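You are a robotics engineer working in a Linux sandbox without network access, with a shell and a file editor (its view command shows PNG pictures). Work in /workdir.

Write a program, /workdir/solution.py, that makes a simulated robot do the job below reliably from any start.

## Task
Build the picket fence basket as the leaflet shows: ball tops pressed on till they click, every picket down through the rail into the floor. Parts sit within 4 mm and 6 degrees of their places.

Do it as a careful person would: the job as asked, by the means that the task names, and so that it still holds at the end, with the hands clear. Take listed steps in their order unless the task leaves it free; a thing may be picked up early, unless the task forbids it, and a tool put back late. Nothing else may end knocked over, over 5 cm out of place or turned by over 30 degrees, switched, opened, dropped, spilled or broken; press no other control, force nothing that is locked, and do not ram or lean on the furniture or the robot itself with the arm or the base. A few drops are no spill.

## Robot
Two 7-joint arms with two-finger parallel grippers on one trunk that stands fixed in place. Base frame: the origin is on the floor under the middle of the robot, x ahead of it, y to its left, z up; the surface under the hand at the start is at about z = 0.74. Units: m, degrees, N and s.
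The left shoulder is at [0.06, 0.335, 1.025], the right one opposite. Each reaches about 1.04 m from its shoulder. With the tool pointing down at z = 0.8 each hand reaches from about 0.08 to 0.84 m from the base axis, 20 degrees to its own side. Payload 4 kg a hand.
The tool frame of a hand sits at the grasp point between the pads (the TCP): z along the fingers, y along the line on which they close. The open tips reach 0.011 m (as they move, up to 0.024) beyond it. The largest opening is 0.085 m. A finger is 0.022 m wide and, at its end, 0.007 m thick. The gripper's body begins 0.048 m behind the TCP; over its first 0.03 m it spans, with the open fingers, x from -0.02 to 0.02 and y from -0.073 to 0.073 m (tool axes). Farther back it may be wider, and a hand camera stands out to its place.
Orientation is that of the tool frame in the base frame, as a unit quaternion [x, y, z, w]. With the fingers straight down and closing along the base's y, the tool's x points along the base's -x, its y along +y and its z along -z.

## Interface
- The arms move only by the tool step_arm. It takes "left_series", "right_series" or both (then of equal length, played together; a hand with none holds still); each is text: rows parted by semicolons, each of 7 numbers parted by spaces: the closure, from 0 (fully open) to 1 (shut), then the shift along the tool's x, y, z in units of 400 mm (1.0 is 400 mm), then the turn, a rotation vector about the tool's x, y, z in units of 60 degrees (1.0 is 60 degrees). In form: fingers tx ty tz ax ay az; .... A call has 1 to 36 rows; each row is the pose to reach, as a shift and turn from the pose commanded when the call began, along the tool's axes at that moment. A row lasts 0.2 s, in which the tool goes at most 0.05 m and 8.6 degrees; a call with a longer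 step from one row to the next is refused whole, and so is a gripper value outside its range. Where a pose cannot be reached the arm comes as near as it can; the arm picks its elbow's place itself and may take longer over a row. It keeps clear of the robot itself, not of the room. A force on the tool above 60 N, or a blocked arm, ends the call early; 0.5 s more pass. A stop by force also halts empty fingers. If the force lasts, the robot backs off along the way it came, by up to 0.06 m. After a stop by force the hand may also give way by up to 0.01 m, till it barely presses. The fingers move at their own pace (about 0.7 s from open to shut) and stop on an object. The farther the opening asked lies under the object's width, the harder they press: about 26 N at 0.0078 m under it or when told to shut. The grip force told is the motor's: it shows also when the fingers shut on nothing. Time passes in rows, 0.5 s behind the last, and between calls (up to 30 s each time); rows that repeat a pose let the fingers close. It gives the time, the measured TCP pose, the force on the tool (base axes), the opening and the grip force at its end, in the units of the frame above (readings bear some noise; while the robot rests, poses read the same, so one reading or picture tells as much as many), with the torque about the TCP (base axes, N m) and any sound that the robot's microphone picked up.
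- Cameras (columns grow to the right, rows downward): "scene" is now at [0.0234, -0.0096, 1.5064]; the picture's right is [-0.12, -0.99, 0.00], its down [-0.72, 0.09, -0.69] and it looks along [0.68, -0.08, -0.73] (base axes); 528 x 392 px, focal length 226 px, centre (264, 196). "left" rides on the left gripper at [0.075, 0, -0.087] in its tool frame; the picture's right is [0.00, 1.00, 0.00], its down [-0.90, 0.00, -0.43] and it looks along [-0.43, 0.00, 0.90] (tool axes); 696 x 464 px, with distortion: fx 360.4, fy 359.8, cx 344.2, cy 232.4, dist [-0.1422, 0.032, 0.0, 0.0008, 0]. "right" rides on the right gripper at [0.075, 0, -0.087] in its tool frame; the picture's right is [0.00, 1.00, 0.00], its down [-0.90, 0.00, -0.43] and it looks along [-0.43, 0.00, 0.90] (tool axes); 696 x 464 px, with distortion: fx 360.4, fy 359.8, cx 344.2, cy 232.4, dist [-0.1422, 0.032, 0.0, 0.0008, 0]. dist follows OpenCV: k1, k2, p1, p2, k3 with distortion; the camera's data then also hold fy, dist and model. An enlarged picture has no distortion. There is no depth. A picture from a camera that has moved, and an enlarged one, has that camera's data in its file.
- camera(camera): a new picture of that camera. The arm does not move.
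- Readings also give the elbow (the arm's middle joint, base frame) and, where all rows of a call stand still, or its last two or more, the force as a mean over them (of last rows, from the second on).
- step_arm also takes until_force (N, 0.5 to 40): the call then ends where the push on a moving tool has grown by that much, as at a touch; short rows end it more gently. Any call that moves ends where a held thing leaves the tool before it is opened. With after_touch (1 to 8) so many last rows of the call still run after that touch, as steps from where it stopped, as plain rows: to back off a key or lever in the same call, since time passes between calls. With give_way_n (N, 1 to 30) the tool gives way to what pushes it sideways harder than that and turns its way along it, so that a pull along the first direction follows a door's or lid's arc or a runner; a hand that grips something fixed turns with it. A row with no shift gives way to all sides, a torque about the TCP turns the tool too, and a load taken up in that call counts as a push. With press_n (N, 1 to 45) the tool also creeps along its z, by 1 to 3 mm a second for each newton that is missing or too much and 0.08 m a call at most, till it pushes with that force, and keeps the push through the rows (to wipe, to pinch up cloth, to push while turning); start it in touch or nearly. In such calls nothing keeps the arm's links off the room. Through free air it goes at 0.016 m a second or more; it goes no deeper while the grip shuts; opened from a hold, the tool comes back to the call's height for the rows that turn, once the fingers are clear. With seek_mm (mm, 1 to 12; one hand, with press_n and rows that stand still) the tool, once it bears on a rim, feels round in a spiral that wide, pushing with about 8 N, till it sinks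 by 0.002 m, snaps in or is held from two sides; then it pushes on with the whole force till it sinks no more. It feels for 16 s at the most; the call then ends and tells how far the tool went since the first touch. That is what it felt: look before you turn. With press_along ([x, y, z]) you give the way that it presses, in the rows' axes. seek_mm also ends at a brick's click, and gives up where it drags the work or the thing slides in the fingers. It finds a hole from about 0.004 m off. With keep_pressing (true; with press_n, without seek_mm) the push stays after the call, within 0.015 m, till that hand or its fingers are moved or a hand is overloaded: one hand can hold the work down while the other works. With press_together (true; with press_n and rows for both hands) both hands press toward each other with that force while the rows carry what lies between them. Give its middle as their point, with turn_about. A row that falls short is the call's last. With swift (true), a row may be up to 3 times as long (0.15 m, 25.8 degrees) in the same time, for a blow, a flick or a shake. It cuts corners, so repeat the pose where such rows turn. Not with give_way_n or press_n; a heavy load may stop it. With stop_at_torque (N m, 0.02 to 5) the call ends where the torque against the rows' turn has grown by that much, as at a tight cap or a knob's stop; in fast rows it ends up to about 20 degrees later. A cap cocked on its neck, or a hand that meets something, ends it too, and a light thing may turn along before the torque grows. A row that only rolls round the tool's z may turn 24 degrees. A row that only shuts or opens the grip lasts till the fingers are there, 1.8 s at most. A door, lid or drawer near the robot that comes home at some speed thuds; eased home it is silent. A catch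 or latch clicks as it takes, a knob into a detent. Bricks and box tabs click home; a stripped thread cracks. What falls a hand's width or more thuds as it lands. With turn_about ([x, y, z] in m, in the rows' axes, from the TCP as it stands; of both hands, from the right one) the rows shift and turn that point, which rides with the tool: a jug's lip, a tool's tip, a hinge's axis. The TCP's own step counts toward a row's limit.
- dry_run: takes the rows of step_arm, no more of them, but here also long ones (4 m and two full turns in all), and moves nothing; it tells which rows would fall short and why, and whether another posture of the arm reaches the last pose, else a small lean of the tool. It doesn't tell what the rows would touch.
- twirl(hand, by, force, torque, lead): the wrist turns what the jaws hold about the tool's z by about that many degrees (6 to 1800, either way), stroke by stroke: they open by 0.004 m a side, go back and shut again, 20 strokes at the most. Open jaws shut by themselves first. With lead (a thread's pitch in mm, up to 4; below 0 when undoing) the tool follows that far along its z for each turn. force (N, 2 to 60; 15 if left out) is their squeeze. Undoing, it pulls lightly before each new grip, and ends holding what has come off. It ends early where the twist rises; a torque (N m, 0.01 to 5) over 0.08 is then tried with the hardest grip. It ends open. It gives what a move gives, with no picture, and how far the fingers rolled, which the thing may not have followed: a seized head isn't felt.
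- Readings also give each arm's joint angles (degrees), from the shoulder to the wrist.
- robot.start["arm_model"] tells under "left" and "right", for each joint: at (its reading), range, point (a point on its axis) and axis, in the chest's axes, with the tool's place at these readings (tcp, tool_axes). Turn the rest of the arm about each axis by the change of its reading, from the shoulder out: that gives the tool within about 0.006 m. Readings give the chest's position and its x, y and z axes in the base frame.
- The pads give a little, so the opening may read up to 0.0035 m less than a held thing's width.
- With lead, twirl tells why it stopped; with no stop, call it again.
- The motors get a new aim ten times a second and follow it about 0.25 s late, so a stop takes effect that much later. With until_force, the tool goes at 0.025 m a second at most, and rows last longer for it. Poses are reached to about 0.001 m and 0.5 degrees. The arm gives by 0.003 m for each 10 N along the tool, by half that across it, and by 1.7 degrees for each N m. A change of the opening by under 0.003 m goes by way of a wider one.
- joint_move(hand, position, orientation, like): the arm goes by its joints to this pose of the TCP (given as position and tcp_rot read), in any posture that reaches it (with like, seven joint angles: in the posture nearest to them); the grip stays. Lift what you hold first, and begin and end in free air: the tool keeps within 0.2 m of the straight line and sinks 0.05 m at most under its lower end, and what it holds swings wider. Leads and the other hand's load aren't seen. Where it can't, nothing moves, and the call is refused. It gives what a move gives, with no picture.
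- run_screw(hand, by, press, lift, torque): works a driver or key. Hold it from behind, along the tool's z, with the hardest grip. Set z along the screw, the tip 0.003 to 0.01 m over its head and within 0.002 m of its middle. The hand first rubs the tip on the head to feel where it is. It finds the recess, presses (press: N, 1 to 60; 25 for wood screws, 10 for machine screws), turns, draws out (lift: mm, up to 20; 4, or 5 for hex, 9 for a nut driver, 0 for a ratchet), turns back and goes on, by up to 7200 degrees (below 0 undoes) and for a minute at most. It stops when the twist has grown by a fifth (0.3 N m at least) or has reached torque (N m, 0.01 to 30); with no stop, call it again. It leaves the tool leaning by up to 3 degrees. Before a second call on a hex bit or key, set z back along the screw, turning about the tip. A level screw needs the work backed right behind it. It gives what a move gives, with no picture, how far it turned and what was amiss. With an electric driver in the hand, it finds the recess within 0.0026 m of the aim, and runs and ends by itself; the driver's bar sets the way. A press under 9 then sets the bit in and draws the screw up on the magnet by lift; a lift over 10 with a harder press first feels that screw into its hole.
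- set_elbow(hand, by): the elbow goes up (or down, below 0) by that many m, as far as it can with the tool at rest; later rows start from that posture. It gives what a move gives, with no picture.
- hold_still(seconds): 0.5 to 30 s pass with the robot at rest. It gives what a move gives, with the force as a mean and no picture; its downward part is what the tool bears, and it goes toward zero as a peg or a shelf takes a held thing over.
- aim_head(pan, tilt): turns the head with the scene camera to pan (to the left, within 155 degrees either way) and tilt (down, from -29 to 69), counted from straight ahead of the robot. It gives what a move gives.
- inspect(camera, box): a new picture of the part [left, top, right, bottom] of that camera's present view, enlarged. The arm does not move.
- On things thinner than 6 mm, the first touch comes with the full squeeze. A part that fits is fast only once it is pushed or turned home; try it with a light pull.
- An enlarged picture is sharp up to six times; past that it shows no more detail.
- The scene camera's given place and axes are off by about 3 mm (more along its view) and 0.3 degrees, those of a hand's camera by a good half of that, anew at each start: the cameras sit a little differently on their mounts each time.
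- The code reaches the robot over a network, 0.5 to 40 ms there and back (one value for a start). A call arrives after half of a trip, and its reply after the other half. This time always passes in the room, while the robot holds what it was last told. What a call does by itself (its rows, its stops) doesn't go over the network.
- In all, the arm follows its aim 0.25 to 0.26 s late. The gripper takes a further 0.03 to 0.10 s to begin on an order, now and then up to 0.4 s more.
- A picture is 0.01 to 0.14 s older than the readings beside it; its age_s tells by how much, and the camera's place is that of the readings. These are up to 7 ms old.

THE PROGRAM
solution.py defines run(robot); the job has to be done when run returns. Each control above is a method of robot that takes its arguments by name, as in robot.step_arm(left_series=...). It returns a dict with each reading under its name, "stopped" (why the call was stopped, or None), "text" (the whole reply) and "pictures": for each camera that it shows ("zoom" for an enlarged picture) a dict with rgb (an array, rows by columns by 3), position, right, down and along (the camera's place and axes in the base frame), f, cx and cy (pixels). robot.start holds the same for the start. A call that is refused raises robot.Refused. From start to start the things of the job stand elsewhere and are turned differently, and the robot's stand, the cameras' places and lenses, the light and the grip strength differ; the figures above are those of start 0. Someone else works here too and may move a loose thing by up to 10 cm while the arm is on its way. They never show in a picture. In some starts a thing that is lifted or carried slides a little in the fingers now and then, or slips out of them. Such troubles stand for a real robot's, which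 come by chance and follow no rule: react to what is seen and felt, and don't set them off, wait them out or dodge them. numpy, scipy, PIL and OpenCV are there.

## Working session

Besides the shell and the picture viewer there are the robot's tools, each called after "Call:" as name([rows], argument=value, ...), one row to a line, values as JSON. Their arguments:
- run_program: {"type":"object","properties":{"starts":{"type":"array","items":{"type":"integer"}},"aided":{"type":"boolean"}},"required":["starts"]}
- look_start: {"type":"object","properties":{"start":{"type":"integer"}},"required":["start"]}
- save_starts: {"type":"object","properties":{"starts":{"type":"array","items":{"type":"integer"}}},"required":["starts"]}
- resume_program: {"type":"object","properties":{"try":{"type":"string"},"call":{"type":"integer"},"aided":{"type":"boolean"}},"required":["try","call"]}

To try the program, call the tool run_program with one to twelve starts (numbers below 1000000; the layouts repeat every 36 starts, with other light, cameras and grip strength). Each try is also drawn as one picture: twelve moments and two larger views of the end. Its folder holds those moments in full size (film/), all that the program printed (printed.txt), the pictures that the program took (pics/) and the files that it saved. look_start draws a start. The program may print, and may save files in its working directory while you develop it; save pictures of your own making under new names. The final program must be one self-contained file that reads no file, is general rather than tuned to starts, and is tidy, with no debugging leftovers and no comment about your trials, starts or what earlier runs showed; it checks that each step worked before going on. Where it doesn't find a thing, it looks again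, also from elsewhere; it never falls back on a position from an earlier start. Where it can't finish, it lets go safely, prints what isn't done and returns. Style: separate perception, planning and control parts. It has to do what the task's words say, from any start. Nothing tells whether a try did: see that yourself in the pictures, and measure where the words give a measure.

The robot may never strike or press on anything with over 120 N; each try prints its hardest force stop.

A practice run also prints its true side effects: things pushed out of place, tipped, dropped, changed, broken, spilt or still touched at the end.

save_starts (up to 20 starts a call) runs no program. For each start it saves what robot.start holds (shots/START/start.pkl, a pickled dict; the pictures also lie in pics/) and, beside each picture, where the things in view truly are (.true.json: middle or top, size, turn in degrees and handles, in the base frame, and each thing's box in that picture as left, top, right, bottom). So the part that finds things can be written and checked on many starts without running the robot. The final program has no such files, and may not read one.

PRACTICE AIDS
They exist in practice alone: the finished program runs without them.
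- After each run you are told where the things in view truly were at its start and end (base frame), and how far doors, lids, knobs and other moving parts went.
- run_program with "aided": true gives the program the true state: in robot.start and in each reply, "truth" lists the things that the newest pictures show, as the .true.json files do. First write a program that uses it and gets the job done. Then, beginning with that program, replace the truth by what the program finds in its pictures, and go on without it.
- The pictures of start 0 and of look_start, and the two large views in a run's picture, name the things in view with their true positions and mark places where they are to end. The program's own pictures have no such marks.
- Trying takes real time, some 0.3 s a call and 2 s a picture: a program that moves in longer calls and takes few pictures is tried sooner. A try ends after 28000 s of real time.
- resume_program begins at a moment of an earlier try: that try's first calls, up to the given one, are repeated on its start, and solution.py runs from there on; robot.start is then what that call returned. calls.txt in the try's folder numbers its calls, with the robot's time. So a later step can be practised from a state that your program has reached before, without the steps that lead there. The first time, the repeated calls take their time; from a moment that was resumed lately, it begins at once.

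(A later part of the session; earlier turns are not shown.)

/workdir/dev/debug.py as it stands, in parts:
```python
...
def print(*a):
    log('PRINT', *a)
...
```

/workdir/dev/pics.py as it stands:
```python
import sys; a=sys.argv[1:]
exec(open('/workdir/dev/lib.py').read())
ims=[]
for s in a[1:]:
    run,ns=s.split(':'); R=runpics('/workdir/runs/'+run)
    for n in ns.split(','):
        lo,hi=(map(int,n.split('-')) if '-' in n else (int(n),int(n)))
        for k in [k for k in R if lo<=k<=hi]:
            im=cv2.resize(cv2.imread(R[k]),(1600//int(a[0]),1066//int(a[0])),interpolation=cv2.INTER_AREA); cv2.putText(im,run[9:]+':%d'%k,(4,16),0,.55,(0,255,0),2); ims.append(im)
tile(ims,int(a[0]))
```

Call:
run_program(starts=[54,55,56,57,58,59,60,61,62,63,64,65])

```text
start 54: the program ran to its end; ended at 668 s after 289 calls; force stops 0; side effects: none; picture: runs/021_start54/film.png
truly, at the start (base frame, m): fence rail middle [0.47, 0.28, 0.77], turned -90.0 degrees; fence post middle [0.31, 0.361, 0.813], turned -90.0 degrees; fence post middle [0.31, 0.307, 0.813], turned -90.0 degrees; fence post middle [0.31, 0.253, 0.813], turned -90.0 degrees; fence post middle [0.31, 0.199, 0.813], turned -90.0 degrees; fence picket middle [0.402, -0.195, 0.822], turned -90.0 degrees; heart picket middle [0.491, -0.195, 0.836], turned -90.0 degrees; fence picket middle [0.312, -0.14, 0.822], turned -90.0 degrees; fence picket middle [0.402, -0.14, 0.822], turned -90.0 degrees; fence picket middle [0.492, -0.14, 0.822], turned -90.0 degrees; fence picket middle [0.492, -0.305, 0.822], turned -90.0 degrees; fence picket middle [0.312, -0.25, 0.822], turned -90.0 degrees; fence picket middle [0.402, -0.25, 0.822], turned -90.0 degrees; fence picket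 middle [0.492, -0.25, 0.822], turned -90.0 degrees; fence picket middle [0.312, -0.195, 0.822], turned -90.0 degrees; ball top middle [0.226, -0.084, 0.755], turned -133.0 degrees
truly, at the end (base frame, m): fence rail middle [0.45, 0.03, 0.858], turned -90.0 degrees; fence post middle [0.386, 0.118, 0.815], turned -121.0 degrees; fence post middle [0.386, -0.058, 0.815], turned -121.0 degrees; fence post middle [0.514, 0.118, 0.815], turned -75.0 degrees; fence post middle [0.514, -0.058, 0.815], turned -90.0 degrees; fence picket middle [0.514, -0.013, 0.826], turned -90.0 degrees; heart picket middle [0.385, 0.031, 0.84], turned -90.0 degrees; fence picket middle [0.385, 0.074, 0.826], turned -90.0 degrees; fence picket middle [0.514, 0.073, 0.826], turned -90.0 degrees; fence picket middle [0.429, -0.058, 0.826], turned 180.0 degrees; fence picket middle [0.386, -0.013, 0.826], turned -90.0 degrees; fence picket middle [0.429, 0.118, 0.826], turned 180.0 degrees; fence picket middle [0.514, 0.03, 0.826], turned -90.0 degrees; fence picket middle [0.471, -0.058, 0.826], turned 0.0 degrees; fence picket middle [0.471, 0.118, 0.826], turned 180.0 degrees; ball top middle [0.514, 0.118, 0.877], turned -89.0 degrees

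start 55: the program ran to its end; ended at 645 s after 276 calls; force stops 0; side effects: none; picture: runs/021_start55/film.png
truly, at the start (base frame, m): fence rail middle [0.47, 0.23, 0.77], turned -90.0 degrees; fence post middle [0.31, 0.311, 0.813], turned -90.0 degrees; fence post middle [0.31, 0.257, 0.813], turned -90.0 degrees; fence post middle [0.31, 0.203, 0.813], turned -90.0 degrees; fence post middle [0.31, 0.149, 0.813], turned -90.0 degrees; fence picket middle [0.402, -0.245, 0.822], turned -90.0 degrees; heart picket middle [0.491, -0.245, 0.836], turned -90.0 degrees; fence picket middle [0.312, -0.19, 0.822], turned -90.0 degrees; fence picket middle [0.402, -0.19, 0.822], turned -90.0 degrees; fence picket middle [0.492, -0.19, 0.822], turned -90.0 degrees; fence picket middle [0.492, -0.355, 0.822], turned -90.0 degrees; fence picket middle [0.312, -0.3, 0.822], turned -90.0 degrees; fence picket middle [0.402, -0.3, 0.822], turned -90.0 degrees; fence picket middle [0.492, -0.3, 0.822], turned -90.0 degrees; fence picket middle [0.312, -0.245, 0.822], turned -90.0 degrees; ball top middle [0.36, 0.158, 0.767], turned -179.0 degrees
truly, at the end (base frame, m): fence rail middle [0.449, -0.02, 0.858], turned -90.0 degrees; fence post middle [0.386, 0.068, 0.815], turned -120.0 degrees; fence post middle [0.386, -0.108, 0.815], turned -105.0 degrees; fence post middle [0.514, 0.068, 0.815], turned -75.0 degrees; fence post middle [0.514, -0.108, 0.815], turned -90.0 degrees; fence picket middle [0.386, 0.024, 0.826], turned -90.0 degrees; heart picket middle [0.386, -0.02, 0.84], turned -90.0 degrees; fence picket middle [0.514, 0.024, 0.826], turned -90.0 degrees; fence picket middle [0.514, -0.062, 0.826], turned -90.0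 degrees; fence picket middle [0.429, -0.108, 0.826], turned 180.0 degrees; fence picket middle [0.386, -0.063, 0.826], turned -90.0 degrees; fence picket middle [0.471, -0.107, 0.826], turned 180.0 degrees; fence picket middle [0.471, 0.069, 0.826], turned 0.0 degrees; fence picket middle [0.429, 0.068, 0.826], turned 0.0 degrees; fence picket middle [0.514, -0.02, 0.826], turned -90.0 degrees; ball top middle [0.514, -0.108, 0.877], turned -179.0 degrees

start 56: the program ran to its end; ended at 746 s after 315 calls; force stops 0; side effects: none; picture: runs/021_start56/film.png
truly, at the start (base frame, m): fence rail middle [0.57, 0.38, 0.77], turned -90.0 degrees; fence post middle [0.41, 0.461, 0.813], turned -90.0 degrees; fence post middle [0.41, 0.407, 0.813], turned -90.0 degrees; fence post middle [0.41, 0.353, 0.813], turned -90.0 degrees; fence post middle [0.41, 0.299, 0.813], turned -90.0 degrees; fence picket middle [0.502, -0.095, 0.822], turned -90.0 degrees; heart picket middle [0.591, -0.095, 0.836], turned -90.0 degrees; fence picket middle [0.412, -0.04, 0.822], turned -90.0 degrees; fence picket middle [0.502, -0.04, 0.822], turned -90.0 degrees; fence picket middle [0.592, -0.04, 0.822], turned -90.0 degrees; fence picket middle [0.592, -0.205, 0.822], turned -90.0 degrees; fence picket middle [0.412, -0.15, 0.822], turned -90.0 degrees; fence picket middle [0.502, -0.15, 0.822], turned -90.0 degrees; fence picket middle [0.592, -0.15, 0.822], turned -90.0 degrees; fence picket middle [0.412, -0.095, 0.822], turned -90.0 degrees; ball top middle [0.375, -0.004, 0.767], turned 86.0 degrees
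truly, at the end (base frame, m): fence rail middle [0.55, 0.13, 0.858], turned -90.0 degrees; fence post middle [0.486, 0.218, 0.815], turned -120.0 degrees; fence post middle [0.614, 0.042, 0.815], turned -123.0 degrees; fence post middle [0.486, 0.042, 0.815], turned -120.0 degrees; fence post middle [0.614, 0.218, 0.815], turned -90.0 degrees; fence picket middle [0.486, 0.173, 0.826], turned -90.0 degrees; heart picket middle [0.485, 0.13, 0.84], turned -90.0 degrees; fence picket middle [0.614, 0.088, 0.826], turned -90.0 degrees; fence picket middle [0.614, 0.173, 0.826], turned -90.0 degrees; fence picket middle [0.53, 0.042, 0.826], turned -180.0 degrees; fence picket middle [0.486, 0.087, 0.826], turned -90.0 degrees; fence picket middle [0.529, 0.218, 0.826], turned 0.0 degrees; fence picket middle [0.571, 0.218, 0.826], turned 0.0 degrees; fence picket middle [0.572, 0.043, 0.826], turned -180.0 degrees; fence picket middle [0.614, 0.131, 0.826], turned -90.0 degrees; ball top middle [0.486, 0.218, 0.877], turned 115.0 degrees

start 57: the program ran to its end; ended at 746 s after 310 calls; force stops 0; side effects: none; picture: runs/021_start57/film.png
truly, at the start (base frame, m): fence rail middle [0.52, 0.28, 0.77], turned -90.0 degrees; fence post middle [0.36, 0.361, 0.813], turned -90.0 degrees; fence post middle [0.36, 0.307, 0.813], turned -90.0 degrees; fence post middle [0.36, 0.253, 0.813], turned -90.0 degrees; fence post middle [0.36, 0.199, 0.813], turned -90.0 degrees; fence picket middle [0.452, -0.195, 0.822], turned -90.0 degrees; heart picket middle [0.541, -0.195, 0.836], turned -90.0 degrees; fence picket middle [0.362, -0.14, 0.822], turned -90.0 degrees; fence picket middle [0.452, -0.14, 0.822], turned -90.0 degrees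; fence picket middle [0.542, -0.14, 0.822], turned -90.0 degrees; fence picket middle [0.542, -0.305, 0.822], turned -90.0 degrees; fence picket middle [0.362, -0.25, 0.822], turned -90.0 degrees; fence picket middle [0.452, -0.25, 0.822], turned -90.0 degrees; fence picket middle [0.542, -0.25, 0.822], turned -90.0 degrees; fence picket middle [0.362, -0.195, 0.822], turned -90.0 degrees; ball top middle [0.598, -0.111, 0.767], turned 71.0 degrees
truly, at the end (base frame, m): fence rail middle [0.5, 0.03, 0.858], turned -90.0 degrees; fence post middle [0.564, 0.119, 0.815], turned -105.0 degrees; fence post middle [0.436, -0.058, 0.815], turned -120.0 degrees; fence post middle [0.436, 0.118, 0.815], turned -116.0 degrees; fence post middle [0.564, -0.058, 0.815], turned -89.0 degrees; fence picket middle [0.436, 0.073, 0.826], turned -90.0 degrees; heart picket middle [0.436, 0.03, 0.84], turned -90.0 degrees; fence picket middle [0.564, 0.073, 0.826], turned -90.0 degrees; fence picket middle [0.564, -0.013, 0.826], turned -90.0 degrees; fence picket middle [0.479, -0.057, 0.826], turned -180.0 degrees; fence picket middle [0.436, -0.013, 0.826], turned -90.0 degrees; fence picket middle [0.564, 0.03, 0.826], turned -90.0 degrees; fence picket middle [0.479, 0.118, 0.826], turned 0.0 degrees; fence picket middle [0.521, -0.058, 0.826], turned 0.0 degrees; fence picket middle [0.521, 0.118, 0.826], turned -180.0 degrees; ball top middle [0.436, -0.058, 0.877], turned 86.0 degrees
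Setback: the white picket slid in the fingers.

start 58: the program ran to its end; ended at 764 s after 318 calls; force stops 0; side effects: none; picture: runs/021_start58/film.png
truly, at the start (base frame, m): fence rail middle [0.47, 0.33, 0.77], turned -90.0 degrees; fence post middle [0.31, 0.411, 0.813], turned -90.0 degrees; fence post middle [0.31, 0.357, 0.813], turned -90.0 degrees; fence post middle [0.31, 0.303, 0.813], turned -90.0 degrees; fence post middle [0.31, 0.249, 0.813], turned -90.0 degrees; fence picket middle [0.402, -0.145, 0.822], turned -90.0 degrees; heart picket middle [0.491, -0.145, 0.836], turned -90.0 degrees; fence picket middle [0.312, -0.09, 0.822], turned -90.0 degrees; fence picket middle [0.402, -0.09, 0.822], turned -90.0 degrees; fence picket middle [0.492, -0.09, 0.822], turned -90.0 degrees; fence picket middle [0.492, -0.255, 0.822], turned -90.0 degrees; fence picket middle [0.312, -0.2, 0.822], turned -90.0 degrees; fence picket middle [0.402, -0.2, 0.822], turned -90.0 degrees; fence picket middle [0.492, -0.2, 0.822], turned -90.0 degrees; fence picket middle [0.312, -0.145, 0.822], turned -90.0 degrees; ball top middle [0.231, -0.046, 0.755], turned 56.0 degrees
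truly, at the end (base frame, m): fence rail middle [0.45, 0.08, 0.858], turned -90.0 degrees; fence post middle [0.514, 0.168, 0.815], turned -120.0 degrees; fence post middle [0.386, 0.168, 0.815], turned -120.0 degrees; fence post middle [0.386, -0.008, 0.815], turned -105.0 degrees; fence post middle [0.514, -0.008, 0.815], turned -90.0 degrees; fence picket middle [0.386, 0.123, 0.826], turned -90.0 degrees; heart picket middle [0.386, 0.08, 0.84], turned -90.0 degrees; fence picket middle [0.514, 0.124, 0.826], turned -90.0 degrees; fence picket middle [0.514, 0.038, 0.826], turned -90.0 degrees; fence picket middle [0.472, -0.008, 0.826], turned -180.0 degrees; fence picket middle [0.386, 0.037, 0.826], turned -90.0 degrees; fence picket middle [0.514, 0.081, 0.826], turned -90.0 degrees; fence picket middle [0.429, 0.168, 0.826], turned 0.0 degrees; fence picket middle [0.429, -0.008, 0.826], turned 0.0 degrees; fence picket middle [0.471, 0.168, 0.826], turned -180.0 degrees; ball top middle [0.386, 0.168, 0.877], turned 26.0 degrees

start 59: the program ran to its end; ended at 750 s after 310 calls; force stops 0; side effects: none; picture: runs/021_start59/film.png
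truly, at the start (base frame, m): fence rail middle [0.47, 0.33, 0.77], turned -90.0 degrees; fence post middle [0.31, 0.411, 0.813], turned -90.0 degrees; fence post middle [0.31, 0.357, 0.813], turned -90.0 degrees; fence post middle [0.31, 0.303, 0.813], turned -90.0 degrees; fence post middle [0.31, 0.249, 0.813], turned -90.0 degrees; fence picket middle [0.402, -0.145, 0.822], turned -90.0 degrees; heart picket middle [0.491, -0.145, 0.836], turned -90.0 degrees; fence picket middle [0.312, -0.09, 0.822], turned -90.0 degrees; fence picket middle [0.402, -0.09, 0.822], turned -90.0 degrees; fence picket middle [0.492, -0.09, 0.822], turned -90.0 degrees; fence picket middle [0.492, -0.255, 0.822], turned -90.0 degrees; fence picket middle [0.312, -0.2, 0.822], turned -90.0 degrees; fence picket middle [0.402, -0.2, 0.822], turned -90.0 degrees; fence picket middle [0.492, -0.2, 0.822], turned -90.0 degrees; fence picket middle [0.312, -0.145, 0.822], turned -90.0 degrees; ball top middle [0.284, 0.196, 0.767], turned 139.0 degrees
truly, at the end (base frame, m): fence rail middle [0.45, 0.08, 0.858], turned -90.0 degrees; fence post middle [0.514, 0.168, 0.815], turned -120.0 degrees; fence post middle [0.386, 0.168, 0.815], turned -119.0 degrees; fence post middle [0.386, -0.008, 0.815], turned -105.0 degrees; fence post middle [0.514, -0.008, 0.815], turned -90.0 degrees; fence picket middle [0.386, 0.123, 0.826], turned -90.0 degrees; heart picket middle [0.386, 0.08, 0.84], turned -90.0 degrees; fence picket middle [0.514, 0.124, 0.826], turned -90.0 degrees; fence picket middle [0.515, 0.037, 0.826], turned -90.0 degrees; fence picket middle [0.471, -0.008, 0.826], turned -180.0 degrees; fence picket middle [0.386, 0.036, 0.826], turned -90.0 degrees; fence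 picket middle [0.514, 0.08, 0.826], turned -90.0 degrees; fence picket middle [0.43, 0.168, 0.826], turned 0.0 degrees; fence picket middle [0.43, -0.008, 0.826], turned 0.0 degrees; fence picket middle [0.471, 0.168, 0.826], turned -180.0 degrees; ball top middle [0.514, -0.008, 0.877], turned 169.0 degrees

start 60: the program ran to its end; ended at 765 s after 321 calls; force stops 0; side effects: none; picture: runs/021_start60/film.png
truly, at the start (base frame, m): fence rail middle [0.47, 0.23, 0.77], turned -90.0 degrees; fence post middle [0.31, 0.311, 0.813], turned -90.0 degrees; fence post middle [0.31, 0.257, 0.813], turned -90.0 degrees; fence post middle [0.31, 0.203, 0.813], turned -90.0 degrees; fence post middle [0.31, 0.149, 0.813], turned -90.0 degrees; fence picket middle [0.402, -0.245, 0.822], turned -90.0 degrees; heart picket middle [0.491, -0.245, 0.836], turned -90.0 degrees; fence picket middle [0.312, -0.19, 0.822], turned -90.0 degrees; fence picket middle [0.402, -0.19, 0.822], turned -90.0 degrees; fence picket middle [0.492, -0.19, 0.822], turned -90.0 degrees; fence picket middle [0.492, -0.355, 0.822], turned -90.0 degrees; fence picket middle [0.312, -0.3, 0.822], turned -90.0 degrees; fence picket middle [0.402, -0.3, 0.822], turned -90.0 degrees; fence picket middle [0.492, -0.3, 0.822], turned -90.0 degrees; fence picket middle [0.312, -0.245, 0.822], turned -90.0 degrees; ball top middle [0.432, -0.243, 0.767], turned 44.0 degrees
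truly, at the end (base frame, m): fence rail middle [0.451, -0.02, 0.858], turned -90.0 degrees; fence post middle [0.387, 0.069, 0.815], turned -120.0 degrees; fence post middle [0.386, -0.108, 0.815], turned -105.0 degrees; fence post middle [0.515, 0.068, 0.815], turned -75.0 degrees; fence post middle [0.514, -0.108, 0.815], turned -90.0 degrees; fence picket middle [0.386, 0.024, 0.826], turned -90.0 degrees; heart picket middle [0.387, -0.02, 0.84], turned -90.0 degrees; fence picket middle [0.515, 0.022, 0.826], turned -90.0 degrees; fence picket middle [0.515, -0.063, 0.826], turned -90.0 degrees; fence picket middle [0.43, -0.108, 0.826], turned 180.0 degrees; fence picket middle [0.387, -0.063, 0.826], turned -90.0 degrees; fence picket middle [0.43, 0.069, 0.826], turned 0.0 degrees; fence picket middle [0.472, 0.068, 0.826], turned 0.0 degrees; fence picket middle [0.472, -0.108, 0.826], turned 0.0 degrees; fence picket middle [0.514, -0.02, 0.826], turned -90.0 degrees; ball top middle [0.386, -0.108, 0.877], turned 53.0 degrees

start 61: the program ran to its end; ended at 654 s after 286 calls; force stops 0; side effects: none; picture: runs/021_start61/film.png
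truly, at the start (base frame, m): fence rail middle [0.52, 0.28, 0.77], turned -90.0 degrees; fence post middle [0.36, 0.361, 0.813], turned -90.0 degrees; fence post middle [0.36, 0.307, 0.813], turned -90.0 degrees; fence post middle [0.36, 0.253, 0.813], turned -90.0 degrees; fence post middle [0.36, 0.199, 0.813], turned -90.0 degrees; fence picket middle [0.452, -0.195, 0.822], turned -90.0 degrees; heart picket middle [0.541, -0.195, 0.836], turned -90.0 degrees; fence picket middle [0.362, -0.14, 0.822], turned -90.0 degrees; fence picket middle [0.452, -0.14, 0.822], turned -90.0 degrees; fence picket middle [0.542, -0.14, 0.822], turned -90.0 degrees; fence picket middle [0.542, -0.305, 0.822], turned -90.0 degrees; fence picket middle [0.362, -0.25, 0.822], turned -90.0 degrees; fence picket middle [0.452, -0.25, 0.822], turned -90.0 degrees; fence picket middle [0.542, -0.25, 0.822], turned -90.0 degrees; fence picket middle [0.362, -0.195, 0.822], turned -90.0 degrees; ball top middle [0.326, 0.058, 0.767], turned 167.0 degrees
truly, at the end (base frame, m): fence rail middle [0.5, 0.031, 0.858], turned -90.0 degrees; fence post middle [0.564, 0.119, 0.815], turned -105.0 degrees; fence post middle [0.436, -0.057, 0.815], turned -120.0 degrees; fence post middle [0.436, 0.119, 0.815], turned -104.0 degrees; fence post middle [0.564, -0.057, 0.815], turned -90.0 degrees; fence picket middle [0.437, 0.074, 0.826], turned -90.0 degrees; heart picket middle [0.436, 0.031, 0.84], turned -90.0 degrees; fence picket middle [0.565, 0.073, 0.826], turned -90.0 degrees; fence picket middle [0.564, -0.013, 0.826], turned -90.0 degrees; fence picket middle [0.479, -0.057, 0.826], turned -180.0 degrees; fence picket middle [0.437, -0.013, 0.826], turned -90.0 degrees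; fence picket middle [0.564, 0.031, 0.826], turned -90.0 degrees; fence picket middle [0.479, 0.118, 0.826], turned 0.0 degrees; fence picket middle [0.522, -0.057, 0.826], turned 0.0 degrees; fence picket middle [0.521, 0.119, 0.826], turned -180.0 degrees; ball top middle [0.564, -0.057, 0.877], turned -164.0 degrees

start 62: the program ran to its end; ended at 2387 s after 1126 calls; force stops 0; side effects: none; picture: runs/021_start62/film.png
truly, at the start (base frame, m): fence rail middle [0.57, 0.18, 0.77], turned -90.0 degrees; fence post middle [0.41, 0.261, 0.813], turned -90.0 degrees; fence post middle [0.41, 0.207, 0.813], turned -90.0 degrees; fence post middle [0.41, 0.153, 0.813], turned -90.0 degrees; fence post middle [0.41, 0.099, 0.813], turned -90.0 degrees; fence picket middle [0.502, -0.295, 0.822], turned -90.0 degrees; heart picket middle [0.591, -0.295, 0.836], turned -90.0 degrees; fence picket middle [0.412, -0.24, 0.822], turned -90.0 degrees; fence picket middle [0.502, -0.24, 0.822], turned -90.0 degrees; fence picket middle [0.592, -0.24, 0.822], turned -90.0 degrees; fence picket middle [0.592, -0.405, 0.822], turned -90.0 degrees; fence picket middle [0.412, -0.35, 0.822], turned -90.0 degrees; fence picket middle [0.502, -0.35, 0.822], turned -90.0 degrees; fence picket middle [0.592, -0.35, 0.822], turned -90.0 degrees; fence picket middle [0.412, -0.295, 0.822], turned -90.0 degrees; ball top middle [0.354, 0.062, 0.767], turned 121.0 degrees
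truly, at the end (base frame, m): fence rail middle [0.553, -0.091, 0.858], turned -89.0 degrees; fence post middle [0.491, -0.181, 0.815], turned -123.0 degrees; fence post middle [0.618, -0.179, 0.815], turned -105.0 degrees; fence post middle [0.489, -0.004, 0.815], turned -78.0 degrees; fence post middle [0.617, -0.003, 0.815], turned -78.0 degrees; fence picket middle [0.51, -0.318, 0.822], turned -89.0 degrees; heart picket middle [0.596, -0.317, 0.836], turned -90.0 degrees; fence picket middle [0.412, -0.265, 0.822], turned -89.0 degrees; fence picket middle [0.509, -0.263, 0.822], turned -89.0 degrees; fence picket middle [0.598, -0.263, 0.822], turned -89.0 degrees; fence picket middle [0.601, -0.427, 0.822], turned -89.0 degrees; fence picket middle [0.417, -0.375, 0.822], turned -90.0 degrees; fence picket middle [0.573, -0.003, 0.826], turned -179.0 degrees; fence picket middle [0.531, -0.004, 0.826], turned 1.0 degrees; fence picket middle [0.617, -0.09, 0.826], turned -89.0 degrees; ball top middle [0.617, -0.003, 0.877], turned 136.0 degrees
Setback: an arm was stopped on its way.
Setback: the fingers missed the post.
Setback: the fingers missed the post.
Setback: the fingers missed the post.
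Setback: the fingers missed the post.
Setback: the rail is no longer where it was.
Setback: the ball top is no longer where it was.
Setback: the ball top is no longer where it was.
Setback: the hand met something on its way.
Setback: the white picket slid in the fingers.
Setback: the white picket slid in the fingers.
Setback: the white picket slid in the fingers.
Setback: the white picket doesn't go in.
Setback: the fingers missed the white picket.
Setback: the white picket slid in the fingers.
Setback: the white picket slid in the fingers.
Setback: the white picket slid in the fingers.
Setback: the white picket slid in the fingers.
Setback: the white picket slid in the fingers.
Setback: the white picket slid in the fingers.
Setback: the white picket slid in the fingers.
Setback: the white picket slid in the fingers.
Setback: the white picket slid in the fingers.
Setback: the white picket slid in the fingers.
Setback: the white picket slid in the fingers.
Setback: the white picket slid in the fingers.
Setback: the white picket slid in the fingers.
Setback: the white picket slid in the fingers.
Setback: the white picket slid in the fingers.
Setback: the white picket slid in the fingers.
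Setback: the white picket slid in the fingers.
Setback: the white picket slid in the fingers.
Setback: the white picket slid in the fingers.
Setback: the white picket slid in the fingers.
Setback: the white picket slid in the fingers.
Setback: the white picket slid in the fingers.
Setback: the white picket slipped out of the fingers.
Setback: the white picket doesn't go in.
Setback: the white picket slid in the fingers.
Setback: the white picket slid in the fingers.
Not done: the white picket at (21, -88) mm from the floor's middle.
Not done: the white picket at (-21, -88) mm from the floor's middle.
Not done: the pink picket at (64, 43) mm from the floor's middle.
Not done: the pink picket at (64, -43) mm from the floor's middle.
Not done: the pink picket at (-64, 43) mm from the floor's middle.
Not done: the pink picket at (-64, -43) mm from the floor's middle.
Not done: the red heart picket at (-64, 0) mm from the floor's middle.

start 63: the program ran to its end; ended at 1029 s after 369 calls; force stops 0; side effects: none; picture: runs/021_start63/film.png
truly, at the start (base frame, m): fence rail middle [0.47, 0.38, 0.77], turned -90.0 degrees; fence post middle [0.31, 0.461, 0.813], turned -90.0 degrees; fence post middle [0.31, 0.407, 0.813], turned -90.0 degrees; fence post middle [0.31, 0.353, 0.813], turned -90.0 degrees; fence post middle [0.31, 0.299, 0.813], turned -90.0 degrees; fence picket middle [0.402, -0.095, 0.822], turned -90.0 degrees; heart picket middle [0.491, -0.095, 0.836], turned -90.0 degrees; fence picket middle [0.312, -0.04, 0.822], turned -90.0 degrees; fence picket middle [0.402, -0.04, 0.822], turned -90.0 degrees; fence picket middle [0.492, -0.04, 0.822], turned -90.0 degrees; fence picket middle [0.492, -0.205, 0.822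], turned -90.0 degrees; fence picket middle [0.312, -0.15, 0.822], turned -90.0 degrees; fence picket middle [0.402, -0.15, 0.822], turned -90.0 degrees; fence picket middle [0.492, -0.15, 0.822], turned -90.0 degrees; fence picket middle [0.312, -0.095, 0.822], turned -90.0 degrees; ball top middle [0.565, 0.007, 0.767], turned 116.0 degrees
truly, at the end (base frame, m): fence rail middle [0.45, 0.13, 0.858], turned -90.0 degrees; fence post middle [0.514, 0.043, 0.815], turned -150.0 degrees; fence post middle [0.514, 0.218, 0.815], turned -117.0 degrees; fence post middle [0.386, 0.219, 0.815], turned -105.0 degrees; fence post middle [0.386, 0.043, 0.815], turned -105.0 degrees; fence picket middle [0.513, 0.087, 0.826], turned -90.0 degrees; heart picket middle [0.386, 0.131, 0.84], turned -90.0 degrees; fence picket middle [0.513, 0.174, 0.826], turned -90.0 degrees; fence picket middle [0.385, 0.174, 0.826], turned -90.0 degrees; fence picket middle [0.428, 0.043, 0.826], turned 180.0 degrees; fence picket middle [0.386, 0.087, 0.826], turned -90.0 degrees; fence picket middle [0.428, 0.219, 0.826], turned 0.0 degrees; fence picket middle [0.47, 0.219, 0.826], turned 0.0 degrees; fence picket middle [0.49, -0.15, 0.822], turned -90.0 degrees; fence picket middle [0.47, 0.042, 0.826], turned -180.0 degrees; ball top middle [0.499, 0.135, 0.787], turned -75.0 degrees
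Setback: the ball top slipped out of the fingers.
Setback: the ball top is not home.
Not done: the ball top at (-64, 88) mm from the floor's middle.
Not done: the white picket at (64, 0) mm from the floor's middle.

start 64: the program ran to its end; ended at 692 s after 296 calls; force stops 0; side effects: none; picture: runs/021_start64/film.png
truly, at the start (base frame, m): fence rail middle [0.52, 0.33, 0.77], turned -90.0 degrees; fence post middle [0.36, 0.411, 0.813], turned -90.0 degrees; fence post middle [0.36, 0.357, 0.813], turned -90.0 degrees; fence post middle [0.36, 0.303, 0.813], turned -90.0 degrees; fence post middle [0.36, 0.249, 0.813], turned -90.0 degrees; fence picket middle [0.452, -0.145, 0.822], turned -90.0 degrees; heart picket middle [0.541, -0.145, 0.836], turned -90.0 degrees; fence picket middle [0.362, -0.09, 0.822], turned -90.0 degrees; fence picket middle [0.452, -0.09, 0.822], turned -90.0 degrees; fence picket middle [0.542, -0.09, 0.822], turned -90.0 degrees; fence picket middle [0.542, -0.255, 0.822], turned -90.0 degrees; fence picket middle [0.362, -0.2, 0.822], turned -90.0 degrees; fence picket middle [0.452, -0.2, 0.822], turned -90.0 degrees; fence picket middle [0.542, -0.2, 0.822], turned -90.0 degrees; fence picket middle [0.362, -0.145, 0.822], turned -90.0 degrees; ball top middle [0.306, 0.116, 0.767], turned 18.0 degrees
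truly, at the end (base frame, m): fence rail middle [0.5, 0.08, 0.858], turned -90.0 degrees; fence post middle [0.436, -0.008, 0.815], turned -135.0 degrees; fence post middle [0.564, 0.168, 0.815], turned -104.0 degrees; fence post middle [0.564, -0.008, 0.815], turned -105.0 degrees; fence post middle [0.436, 0.168, 0.815], turned -90.0 degrees; fence picket middle [0.436, 0.123, 0.826], turned -90.0 degrees; heart picket middle [0.435, 0.08, 0.84], turned -90.0 degrees; fence picket middle [0.564, 0.123, 0.826], turned -90.0 degrees; fence picket middle [0.564, 0.037, 0.826], turned -90.0 degrees; fence picket middle [0.521, -0.008, 0.826], turned -180.0 degrees; fence picket middle [0.436, 0.037, 0.826], turned -90.0 degrees; fence picket middle [0.564, 0.08, 0.826], turned -90.0 degrees; fence picket middle [0.478, 0.168, 0.826], turned 0.0 degrees; fence picket middle [0.479, -0.008, 0.826], turned 0.0 degrees; fence picket middle [0.521, 0.168, 0.826], turned -180.0 degrees; ball top middle [0.564, -0.008, 0.877], turned 47.0 degrees

start 65: the program ran to its end; ended at 754 s after 315 calls; force stops 0; side effects: none; picture: runs/021_start65/film.png
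truly, at the start (base frame, m): fence rail middle [0.52, 0.28, 0.77], turned -90.0 degrees; fence post middle [0.36, 0.361, 0.813], turned -90.0 degrees; fence post middle [0.36, 0.307, 0.813], turned -90.0 degrees; fence post middle [0.36, 0.253, 0.813], turned -90.0 degrees; fence post middle [0.36, 0.199, 0.813], turned -90.0 degrees; fence picket middle [0.452, -0.195, 0.822], turned -90.0 degrees; heart picket middle [0.541, -0.195, 0.836], turned -90.0 degrees; fence picket middle [0.362, -0.14, 0.822], turned -90.0 degrees; fence picket middle [0.452, -0.14, 0.822], turned -90.0 degrees; fence picket middle [0.542, -0.14, 0.822], turned -90.0 degrees; fence picket middle [0.542, -0.305, 0.822], turned -90.0 degrees; fence picket middle [0.362, -0.25, 0.822], turned -90.0 degrees; fence picket middle [0.452, -0.25, 0.822], turned -90.0 degrees; fence picket middle [0.542, -0.25, 0.822], turned -90.0 degrees; fence picket middle [0.362, -0.195, 0.822], turned -90.0 degrees; ball top middle [0.393, 0.486, 0.751], turned -172.0 degrees
truly, at the end (base frame, m): fence rail middle [0.5, 0.03, 0.858], turned -90.0 degrees; fence post middle [0.564, 0.118, 0.815], turned -105.0 degrees; fence post middle [0.436, -0.058, 0.815], turned -121.0 degrees; fence post middle [0.436, 0.118, 0.815], turned -105.0 degrees; fence post middle [0.564, -0.058, 0.815], turned -90.0 degrees; fence picket middle [0.436, 0.073, 0.826], turned -90.0 degrees; heart picket middle [0.435, 0.031, 0.84], turned -90.0 degrees; fence picket middle [0.564, 0.074, 0.826], turned -90.0 degrees; fence picket middle [0.564, -0.013, 0.826], turned -90.0 degrees; fence picket middle [0.479, -0.057, 0.826], turned 180.0 degrees; fence picket middle [0.436, -0.012, 0.826], turned -90.0 degrees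; fence picket middle [0.564, 0.03, 0.826], turned -90.0 degrees; fence picket middle [0.479, 0.119, 0.826], turned 0.0 degrees; fence picket middle [0.521, -0.058, 0.826], turned 0.0 degrees; fence picket middle [0.521, 0.118, 0.826], turned 180.0 degrees; ball top middle [0.564, 0.118, 0.877], turned -165.0 degrees
```

```bash
cd /workdir; cp solution.py /tmp/sol_021.py; ls runs/021_start62 runs/021_start62/film; head -75 runs/021_start62/calls.txt | awk '{printf "%s ", $0"|"}' | sed 's/  */ /g'; ls runs/021_start62/pics/*.png | head -40 | xargs -n1 basename | tr '\n' ' '
```

```text
runs/021_start62:
calls.txt
film
film.png
pics
printed.txt
solution.py

runs/021_start62/film:
00_0s.png
01_49s.png
02_105s.png
03_207s.png
04_329s.png
05_520s.png
06_861s.png
07_1073s.png
08_1326s.png
09_1632s.png
10_2018s.png
11_2387s.png
1 1.0 s step_arm| 2 6.6 s joint_move| 3 7.5 s step_arm| 4 13.4 s joint_move| 5 14.5 s aim_head| 6 14.5 s camera| 7 15.0 s inspect| 8 21.4 s step_arm| 9 21.4 s camera| 10 25.1 s step_arm| 11 25.1 s camera| 12 28.9 s step_arm| 13 28.9 s camera| 14 36.3 s step_arm| 15 41.4 s step_arm| 16 41.4 s camera| 17 45.1 s step_arm| 18 45.1 s camera| 19 48.8 s step_arm| 20 48.8 s camera| 21 54.8 s step_arm| 22 54.8 s camera| 23 55.1 s inspect| 24 55.1 s inspect| 25 55.1 s inspect| 26 60.3 s step_arm| 27 60.3 s inspect| 28 63.2 s step_arm| 29 63.2 s inspect| 30 72.1 s step_arm| 31 76.6 s step_arm| 32 76.6 s inspect| 33 79.5 s step_arm| 34 79.5 s inspect| 35 84.5 s step_arm| 36 85.8 s joint_move| 37 88.9 s step_arm| 38 88.9 s inspect| 39 96.9 s step_arm| 40 96.9 s inspect| 41 105.5 s step_arm| 42 105.5 s camera| 43 108.4 s step_arm| 44 108.4 s inspect| 45 111.3 s step_arm| 46 111.3 s inspect| 47 135.9 s step_arm| 48 137.6 s step_arm| 49 139.1 s step_arm| 50 140.2 s step_arm|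 51 141.4 s step_arm| 52 141.4 s camera| 53 145.9 s step_arm| 54 151.2 s step_arm| 55 154.8 s step_arm| 56 155.5 s step_arm| 57 159.2 s step_arm| 58 160.1 s step_arm| 59 164.6 s step_arm| 60 166.3 s step_arm| 61 170.3 s step_arm| 62 171.2 s step_arm| 63 172.5 s step_arm| 64 177.8 s step_arm| 65 177.8 s inspect| 66 180.9 s step_arm| 67 180.9 s inspect| 68 183.6 s step_arm| 69 183.6 s inspect| 70 193.6 s step_arm| 71 198.8 s step_arm| 72 202.0 s step_arm| 73 206.5 s step_arm| 74 206.5 s inspect| 75 207.6 s inspect| 000_left.png 000_right.png 000_scene.png 008_scene.png 009_zoom.png 012_left.png 014_left.png 017_left.png 022_right.png 024_right.png 027_right.png 030_scene.png 031_zoom.png 032_zoom.png 033_zoom.png 036_zoom.png 038_zoom.png 042_zoom.png 045_zoom.png 050_zoom.png 053_zoom.png 056_right.png 058_zoom.png 061_zoom.png 068_right.png 085_zoom.png 087_zoom.png 089_zoom.png 096_zoom.png 097_zoom.png 098_zoom.png 1057_zoom.png 1059_zoom.png 108_zoom.png 109_zoom.png 111_zoom.png 1122_zoom.png 1123_zoom.png 1125_zoom.png 1128_zoom.png 
```

View /workdir/runs/021_start62/film.png

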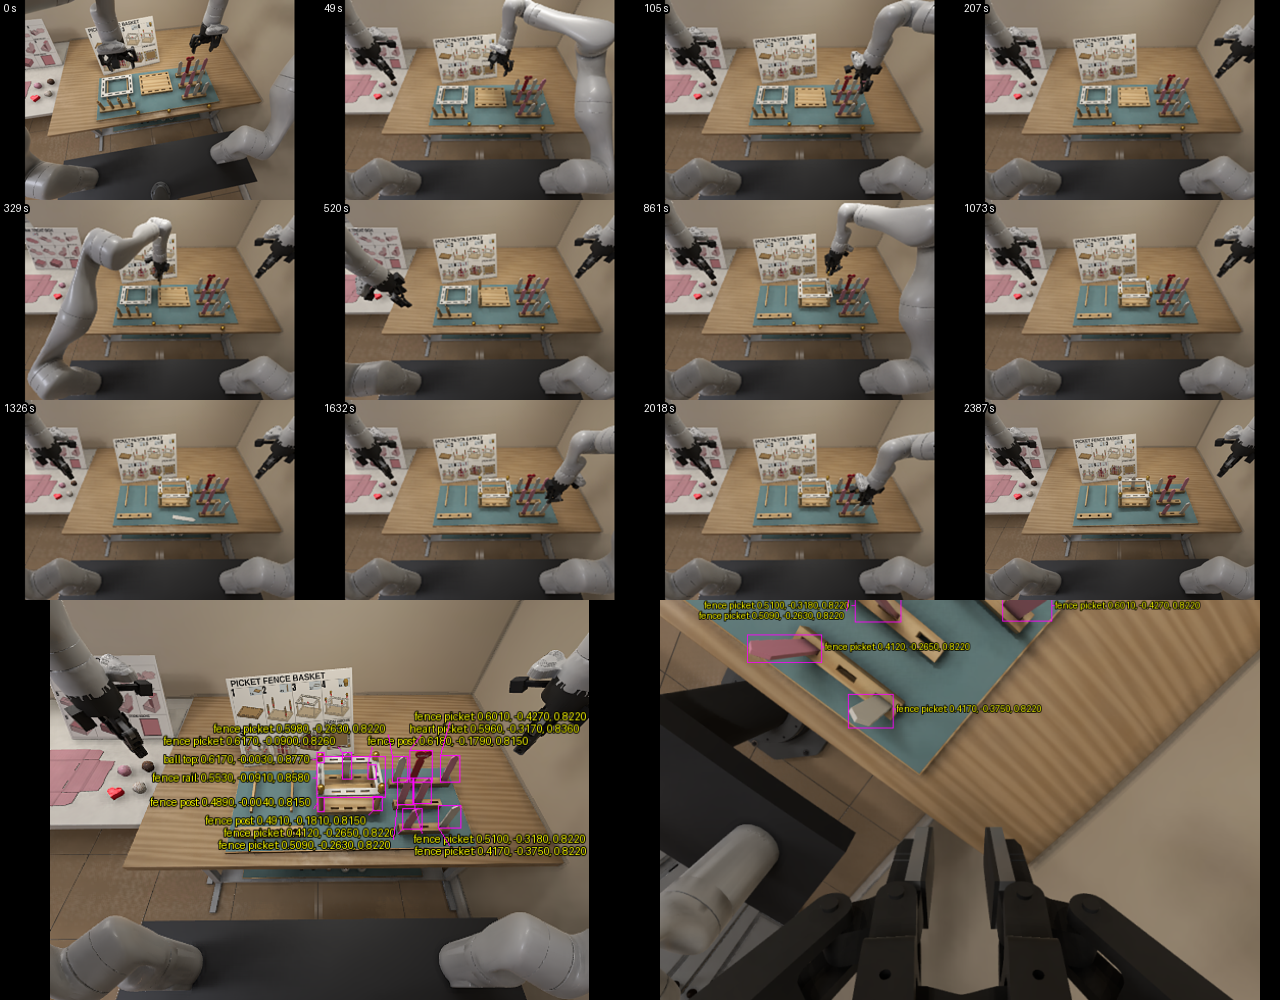

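```bash
cd /workdir && python dev/pics.py 4 021_start62:24,42,44,52,65,67,69,74,75,76,77-82
```

```text
(no output)
```

View /workdir/dev/a.png

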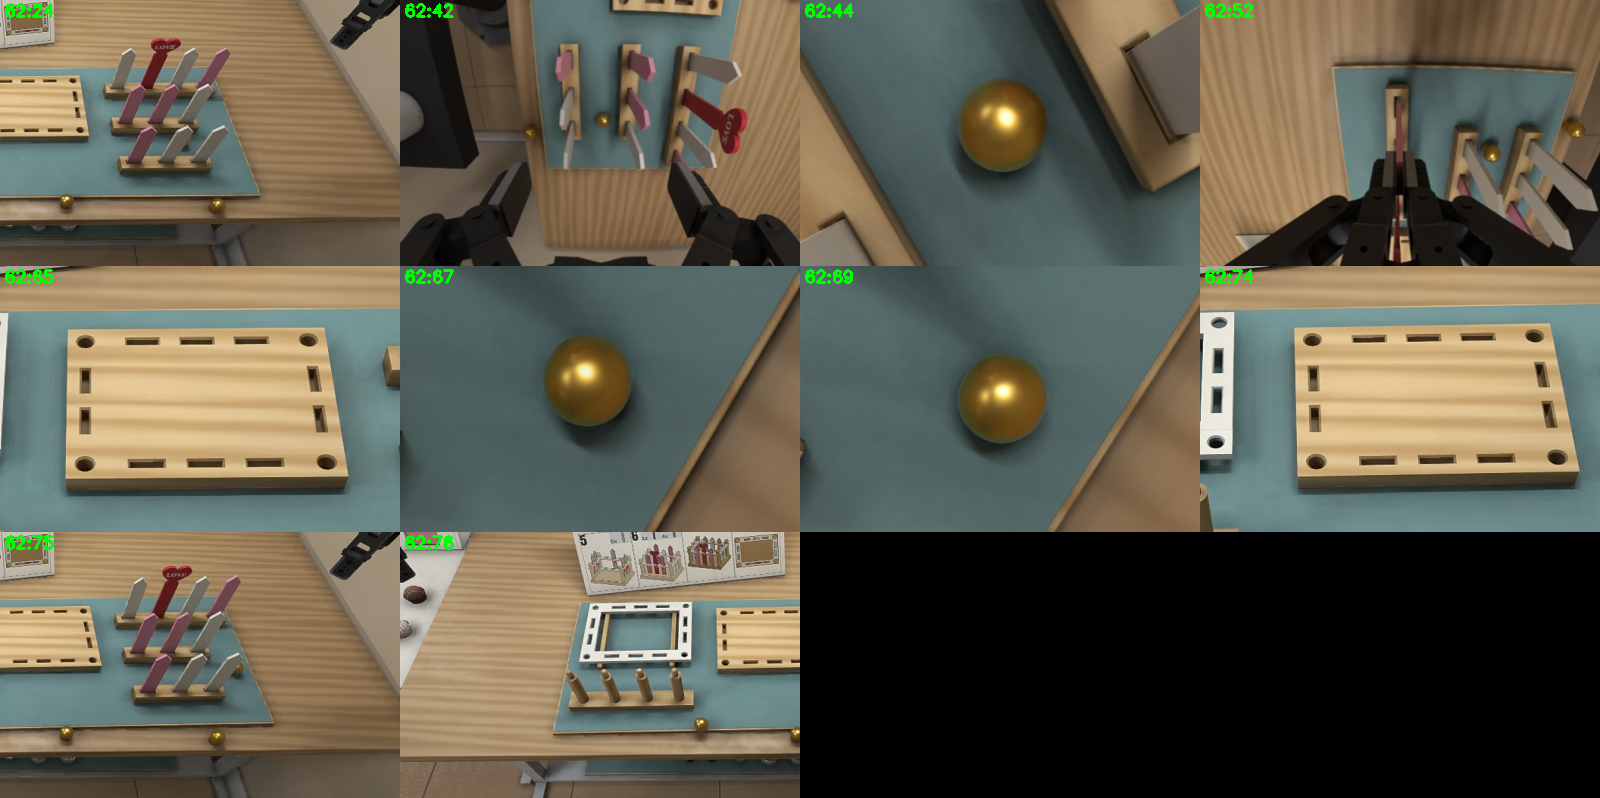

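```bash
cd /workdir && cat > dev/say.py <<'E'
def run(robot):
    print(robot.start["text"])
    robot.camera(camera="scene"); robot.camera(camera="right"); robot.camera(camera="left")
E
cp dev/say.py solution.py; awk '$NF=="inspect"||$NF=="camera"{printf "%s ",$1}' runs/021_start63/calls.txt
```

```text
6 7 9 11 13 16 18 20 25 26 27 28 30 32 34 36 38 40 45 47 49 60 73 75 118 129 131 142 150 151 152 154 156 158 171 183 194 196 198 199 201 203 206 225 227 229 230 232 234 236 238 240 247 260 273 286 299 317 330 345 358 368 369 
```

Call:
resume_program(try="021_start62", call=70)

```text
start 62: the program ran to its end; ended at 194 s after 3 calls; force stops 0; side effects: none; picture: runs/022_start62/film.png
truly, at the start (base frame, m): fence rail middle [0.57, 0.18, 0.77], turned -90.0 degrees; fence post middle [0.41, 0.261, 0.813], turned -90.0 degrees; fence post middle [0.41, 0.207, 0.813], turned -90.0 degrees; fence post middle [0.41, 0.153, 0.813], turned -90.0 degrees; fence post middle [0.41, 0.099, 0.813], turned -90.0 degrees; fence picket middle [0.502, -0.295, 0.822], turned -90.0 degrees; heart picket middle [0.591, -0.295, 0.836], turned -90.0 degrees; fence picket middle [0.412, -0.24, 0.822], turned -90.0 degrees; fence picket middle [0.502, -0.24, 0.822], turned -90.0 degrees; fence picket middle [0.592, -0.24, 0.822], turned -90.0 degrees; fence picket middle [0.592, -0.405, 0.822], turned -90.0 degrees; fence picket middle [0.412, -0.35, 0.822], turned -90.0 degrees; fence picket middle [0.502, -0.35, 0.822], turned -90.0 degrees; fence picket middle [0.592, -0.35, 0.822], turned -90.0 degrees; fence picket middle [0.412, -0.295, 0.822], turned -90.0 degrees; ball top middle [0.354, 0.062, 0.767], turned 121.0 degrees
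truly, at the end (base frame, m): fence rail middle [0.57, 0.18, 0.77], turned -90.0 degrees; fence post middle [0.41, 0.261, 0.813], turned -90.0 degrees; fence post middle [0.41, 0.207, 0.813], turned -90.0 degrees; fence post middle [0.41, 0.153, 0.813], turned -90.0 degrees; fence post middle [0.41, 0.099, 0.813], turned -90.0 degrees; fence picket middle [0.502, -0.295, 0.822], turned -90.0 degrees; heart picket middle [0.59, -0.295, 0.836], turned -90.0 degrees; fence picket middle [0.412, -0.24, 0.822], turned -90.0 degrees; fence picket middle [0.502, -0.24, 0.822], turned -90.0 degrees; fence picket middle [0.592, -0.24, 0.822], turned -90.0 degrees; fence picket middle [0.59, -0.404, 0.822], turned -90.0 degrees; fence picket middle [0.412, -0.35, 0.822], turned -90.0 degrees; fence picket middle [0.502, -0.35, 0.822], turned -90.0 degrees; fence picket middle [0.592, -0.35, 0.822], turned -90.0 degrees; fence picket middle [0.412, -0.295, 0.822], turned -90.0 degrees; ball top middle [0.354, 0.062, 0.767], turned 121.0 degrees
time_s: 193.6
left_position: [0.4589, 0.4087, 1.0813]
left_tcp_rot: [0.94, -0.342, 0.002, 0.001]
left_ft_force: [0.0, -0.5, 0.6]
left_mean force: [-0.07, 0.19, 0.43]
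left_ft_torque: [0.03, 0.0, 0.02]
left_grip_width: 0.0851
left_gripper_force: 0.0
left_joint angles: [-43.6, 18.0, -44.5, 83.9, 12.4, 83.0, 39.0]
left_elbow: [0.1481, 0.4222, 1.4262]
right_position: [0.4604, -0.4588, 1.0815]
right_tcp_rot: [0.94, 0.341, 0.0, -0.001]
right_ft_force: [0.7, -0.3, -1.2]
right_mean force: [-0.07, -0.23, 0.69]
right_ft_torque: [0.0, 0.04, -0.02]
right_grip_width: 0.0852
right_gripper_force: 0.0
right_joint angles: [-48.8, 20.4, -44.8, 81.1, 14.2, 84.3, 44.3]
right_elbow: [0.1494, -0.4424, 1.4217]
right joints allow a turn about the tool's z of: [230.0, -170.0]
chest position: [-0.0001, 0.0001, 1.0251]
chest axes: [[1.0, 0.0, 0.0], [0.0, 1.0, 0.0], [0.0, 0.0, 1.0]]
head pan, tilt: [-0.1, 55.1]
```

Call:
resume_program(try="021_start62", call=71)

```text
start 62: the program ran to its end; ended at 199 s after 3 calls; force stops 0; side effects: none; picture: runs/023_start62/film.png
truly, at the start (base frame, m): fence rail middle [0.57, 0.18, 0.77], turned -90.0 degrees; fence post middle [0.41, 0.261, 0.813], turned -90.0 degrees; fence post middle [0.41, 0.207, 0.813], turned -90.0 degrees; fence post middle [0.41, 0.153, 0.813], turned -90.0 degrees; fence post middle [0.41, 0.099, 0.813], turned -90.0 degrees; fence picket middle [0.502, -0.295, 0.822], turned -90.0 degrees; heart picket middle [0.591, -0.295, 0.836], turned -90.0 degrees; fence picket middle [0.412, -0.24, 0.822], turned -90.0 degrees; fence picket middle [0.502, -0.24, 0.822], turned -90.0 degrees; fence picket middle [0.592, -0.24, 0.822], turned -90.0 degrees; fence picket middle [0.592, -0.405, 0.822], turned -90.0 degrees; fence picket middle [0.412, -0.35, 0.822], turned -90.0 degrees; fence picket middle [0.502, -0.35, 0.822], turned -90.0 degrees; fence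 picket middle [0.592, -0.35, 0.822], turned -90.0 degrees; fence picket middle [0.412, -0.295, 0.822], turned -90.0 degrees; ball top middle [0.354, 0.062, 0.767], turned 121.0 degrees
truly, at the end (base frame, m): fence rail middle [0.569, 0.158, 0.77], turned -89.0 degrees; fence post middle [0.409, 0.236, 0.813], turned -101.0 degrees; fence post middle [0.409, 0.182, 0.813], turned -103.0 degrees; fence post middle [0.41, 0.128, 0.813], turned -76.0 degrees; fence post middle [0.411, 0.075, 0.813], turned -90.0 degrees; fence picket middle [0.51, -0.318, 0.822], turned -89.0 degrees; heart picket middle [0.6, -0.316, 0.836], turned -89.0 degrees; fence picket middle [0.419, -0.264, 0.822], turned -89.0 degrees; fence picket middle [0.509, -0.263, 0.822], turned -89.0 degrees; fence picket middle [0.598, -0.262, 0.822], turned -89.0 degrees; fence picket middle [0.601, -0.427, 0.822], turned -89.0 degrees; fence picket middle [0.42, -0.375, 0.822], turned -89.0 degrees; fence picket middle [0.511, -0.373, 0.822], turned -89.0 degrees; fence picket middle [0.6, -0.372, 0.822], turned -89.0 degrees; fence picket middle [0.419, -0.319, 0.822], turned -89.0 degrees; ball top middle [0.356, 0.037, 0.767], turned 123.0 degrees
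time_s: 198.8
left_position: [0.4101, 0.1, 0.8831]
left_tcp_rot: [-0.699, 0.703, -0.092, -0.092]
left_ft_force: [0.0, -0.5, 0.6]
left_mean force: [-1.67, 1.18, 2.51]
left_ft_torque: [0.03, 0.01, 0.02]
left_grip_width: 0.0352
left_gripper_force: 0.5
left_joint angles: [-14.1, 34.6, -54.0, 112.2, 23.6, 39.6, 40.3]
left_elbow: [0.2862, 0.3952, 1.372]
right_position: [0.4603, -0.4587, 1.0814]
right_tcp_rot: [0.94, 0.341, 0.0, -0.001]
right_ft_force: [-0.3, -1.0, 0.2]
right_mean force: [-0.32, 0.2, -0.01]
right_ft_torque: [0.03, -0.02, -0.01]
right_grip_width: 0.0852
right_gripper_force: 0.1
right_joint angles: [-48.7, 20.3, -44.8, 81.2, 14.2, 84.3, 44.3]
right_elbow: [0.1476, -0.4413, 1.421]
left joints allow a turn about the tool's z of: [180.0, -300.0]
chest position: [-0.0001, 0.0001, 1.0251]
chest axes: [[1.0, 0.0, 0.0], [0.0, 1.0, 0.0], [0.0, 0.0, 1.0]]
head pan, tilt: [-0.1, 55.1]
stopped in row 19 (left hand): the held thing left the tool; the commanded pose is now the measured one
```

```bash
cd /workdir && python dev/pics.py 5 021_start63:142-240
```

```text
(no output)
```

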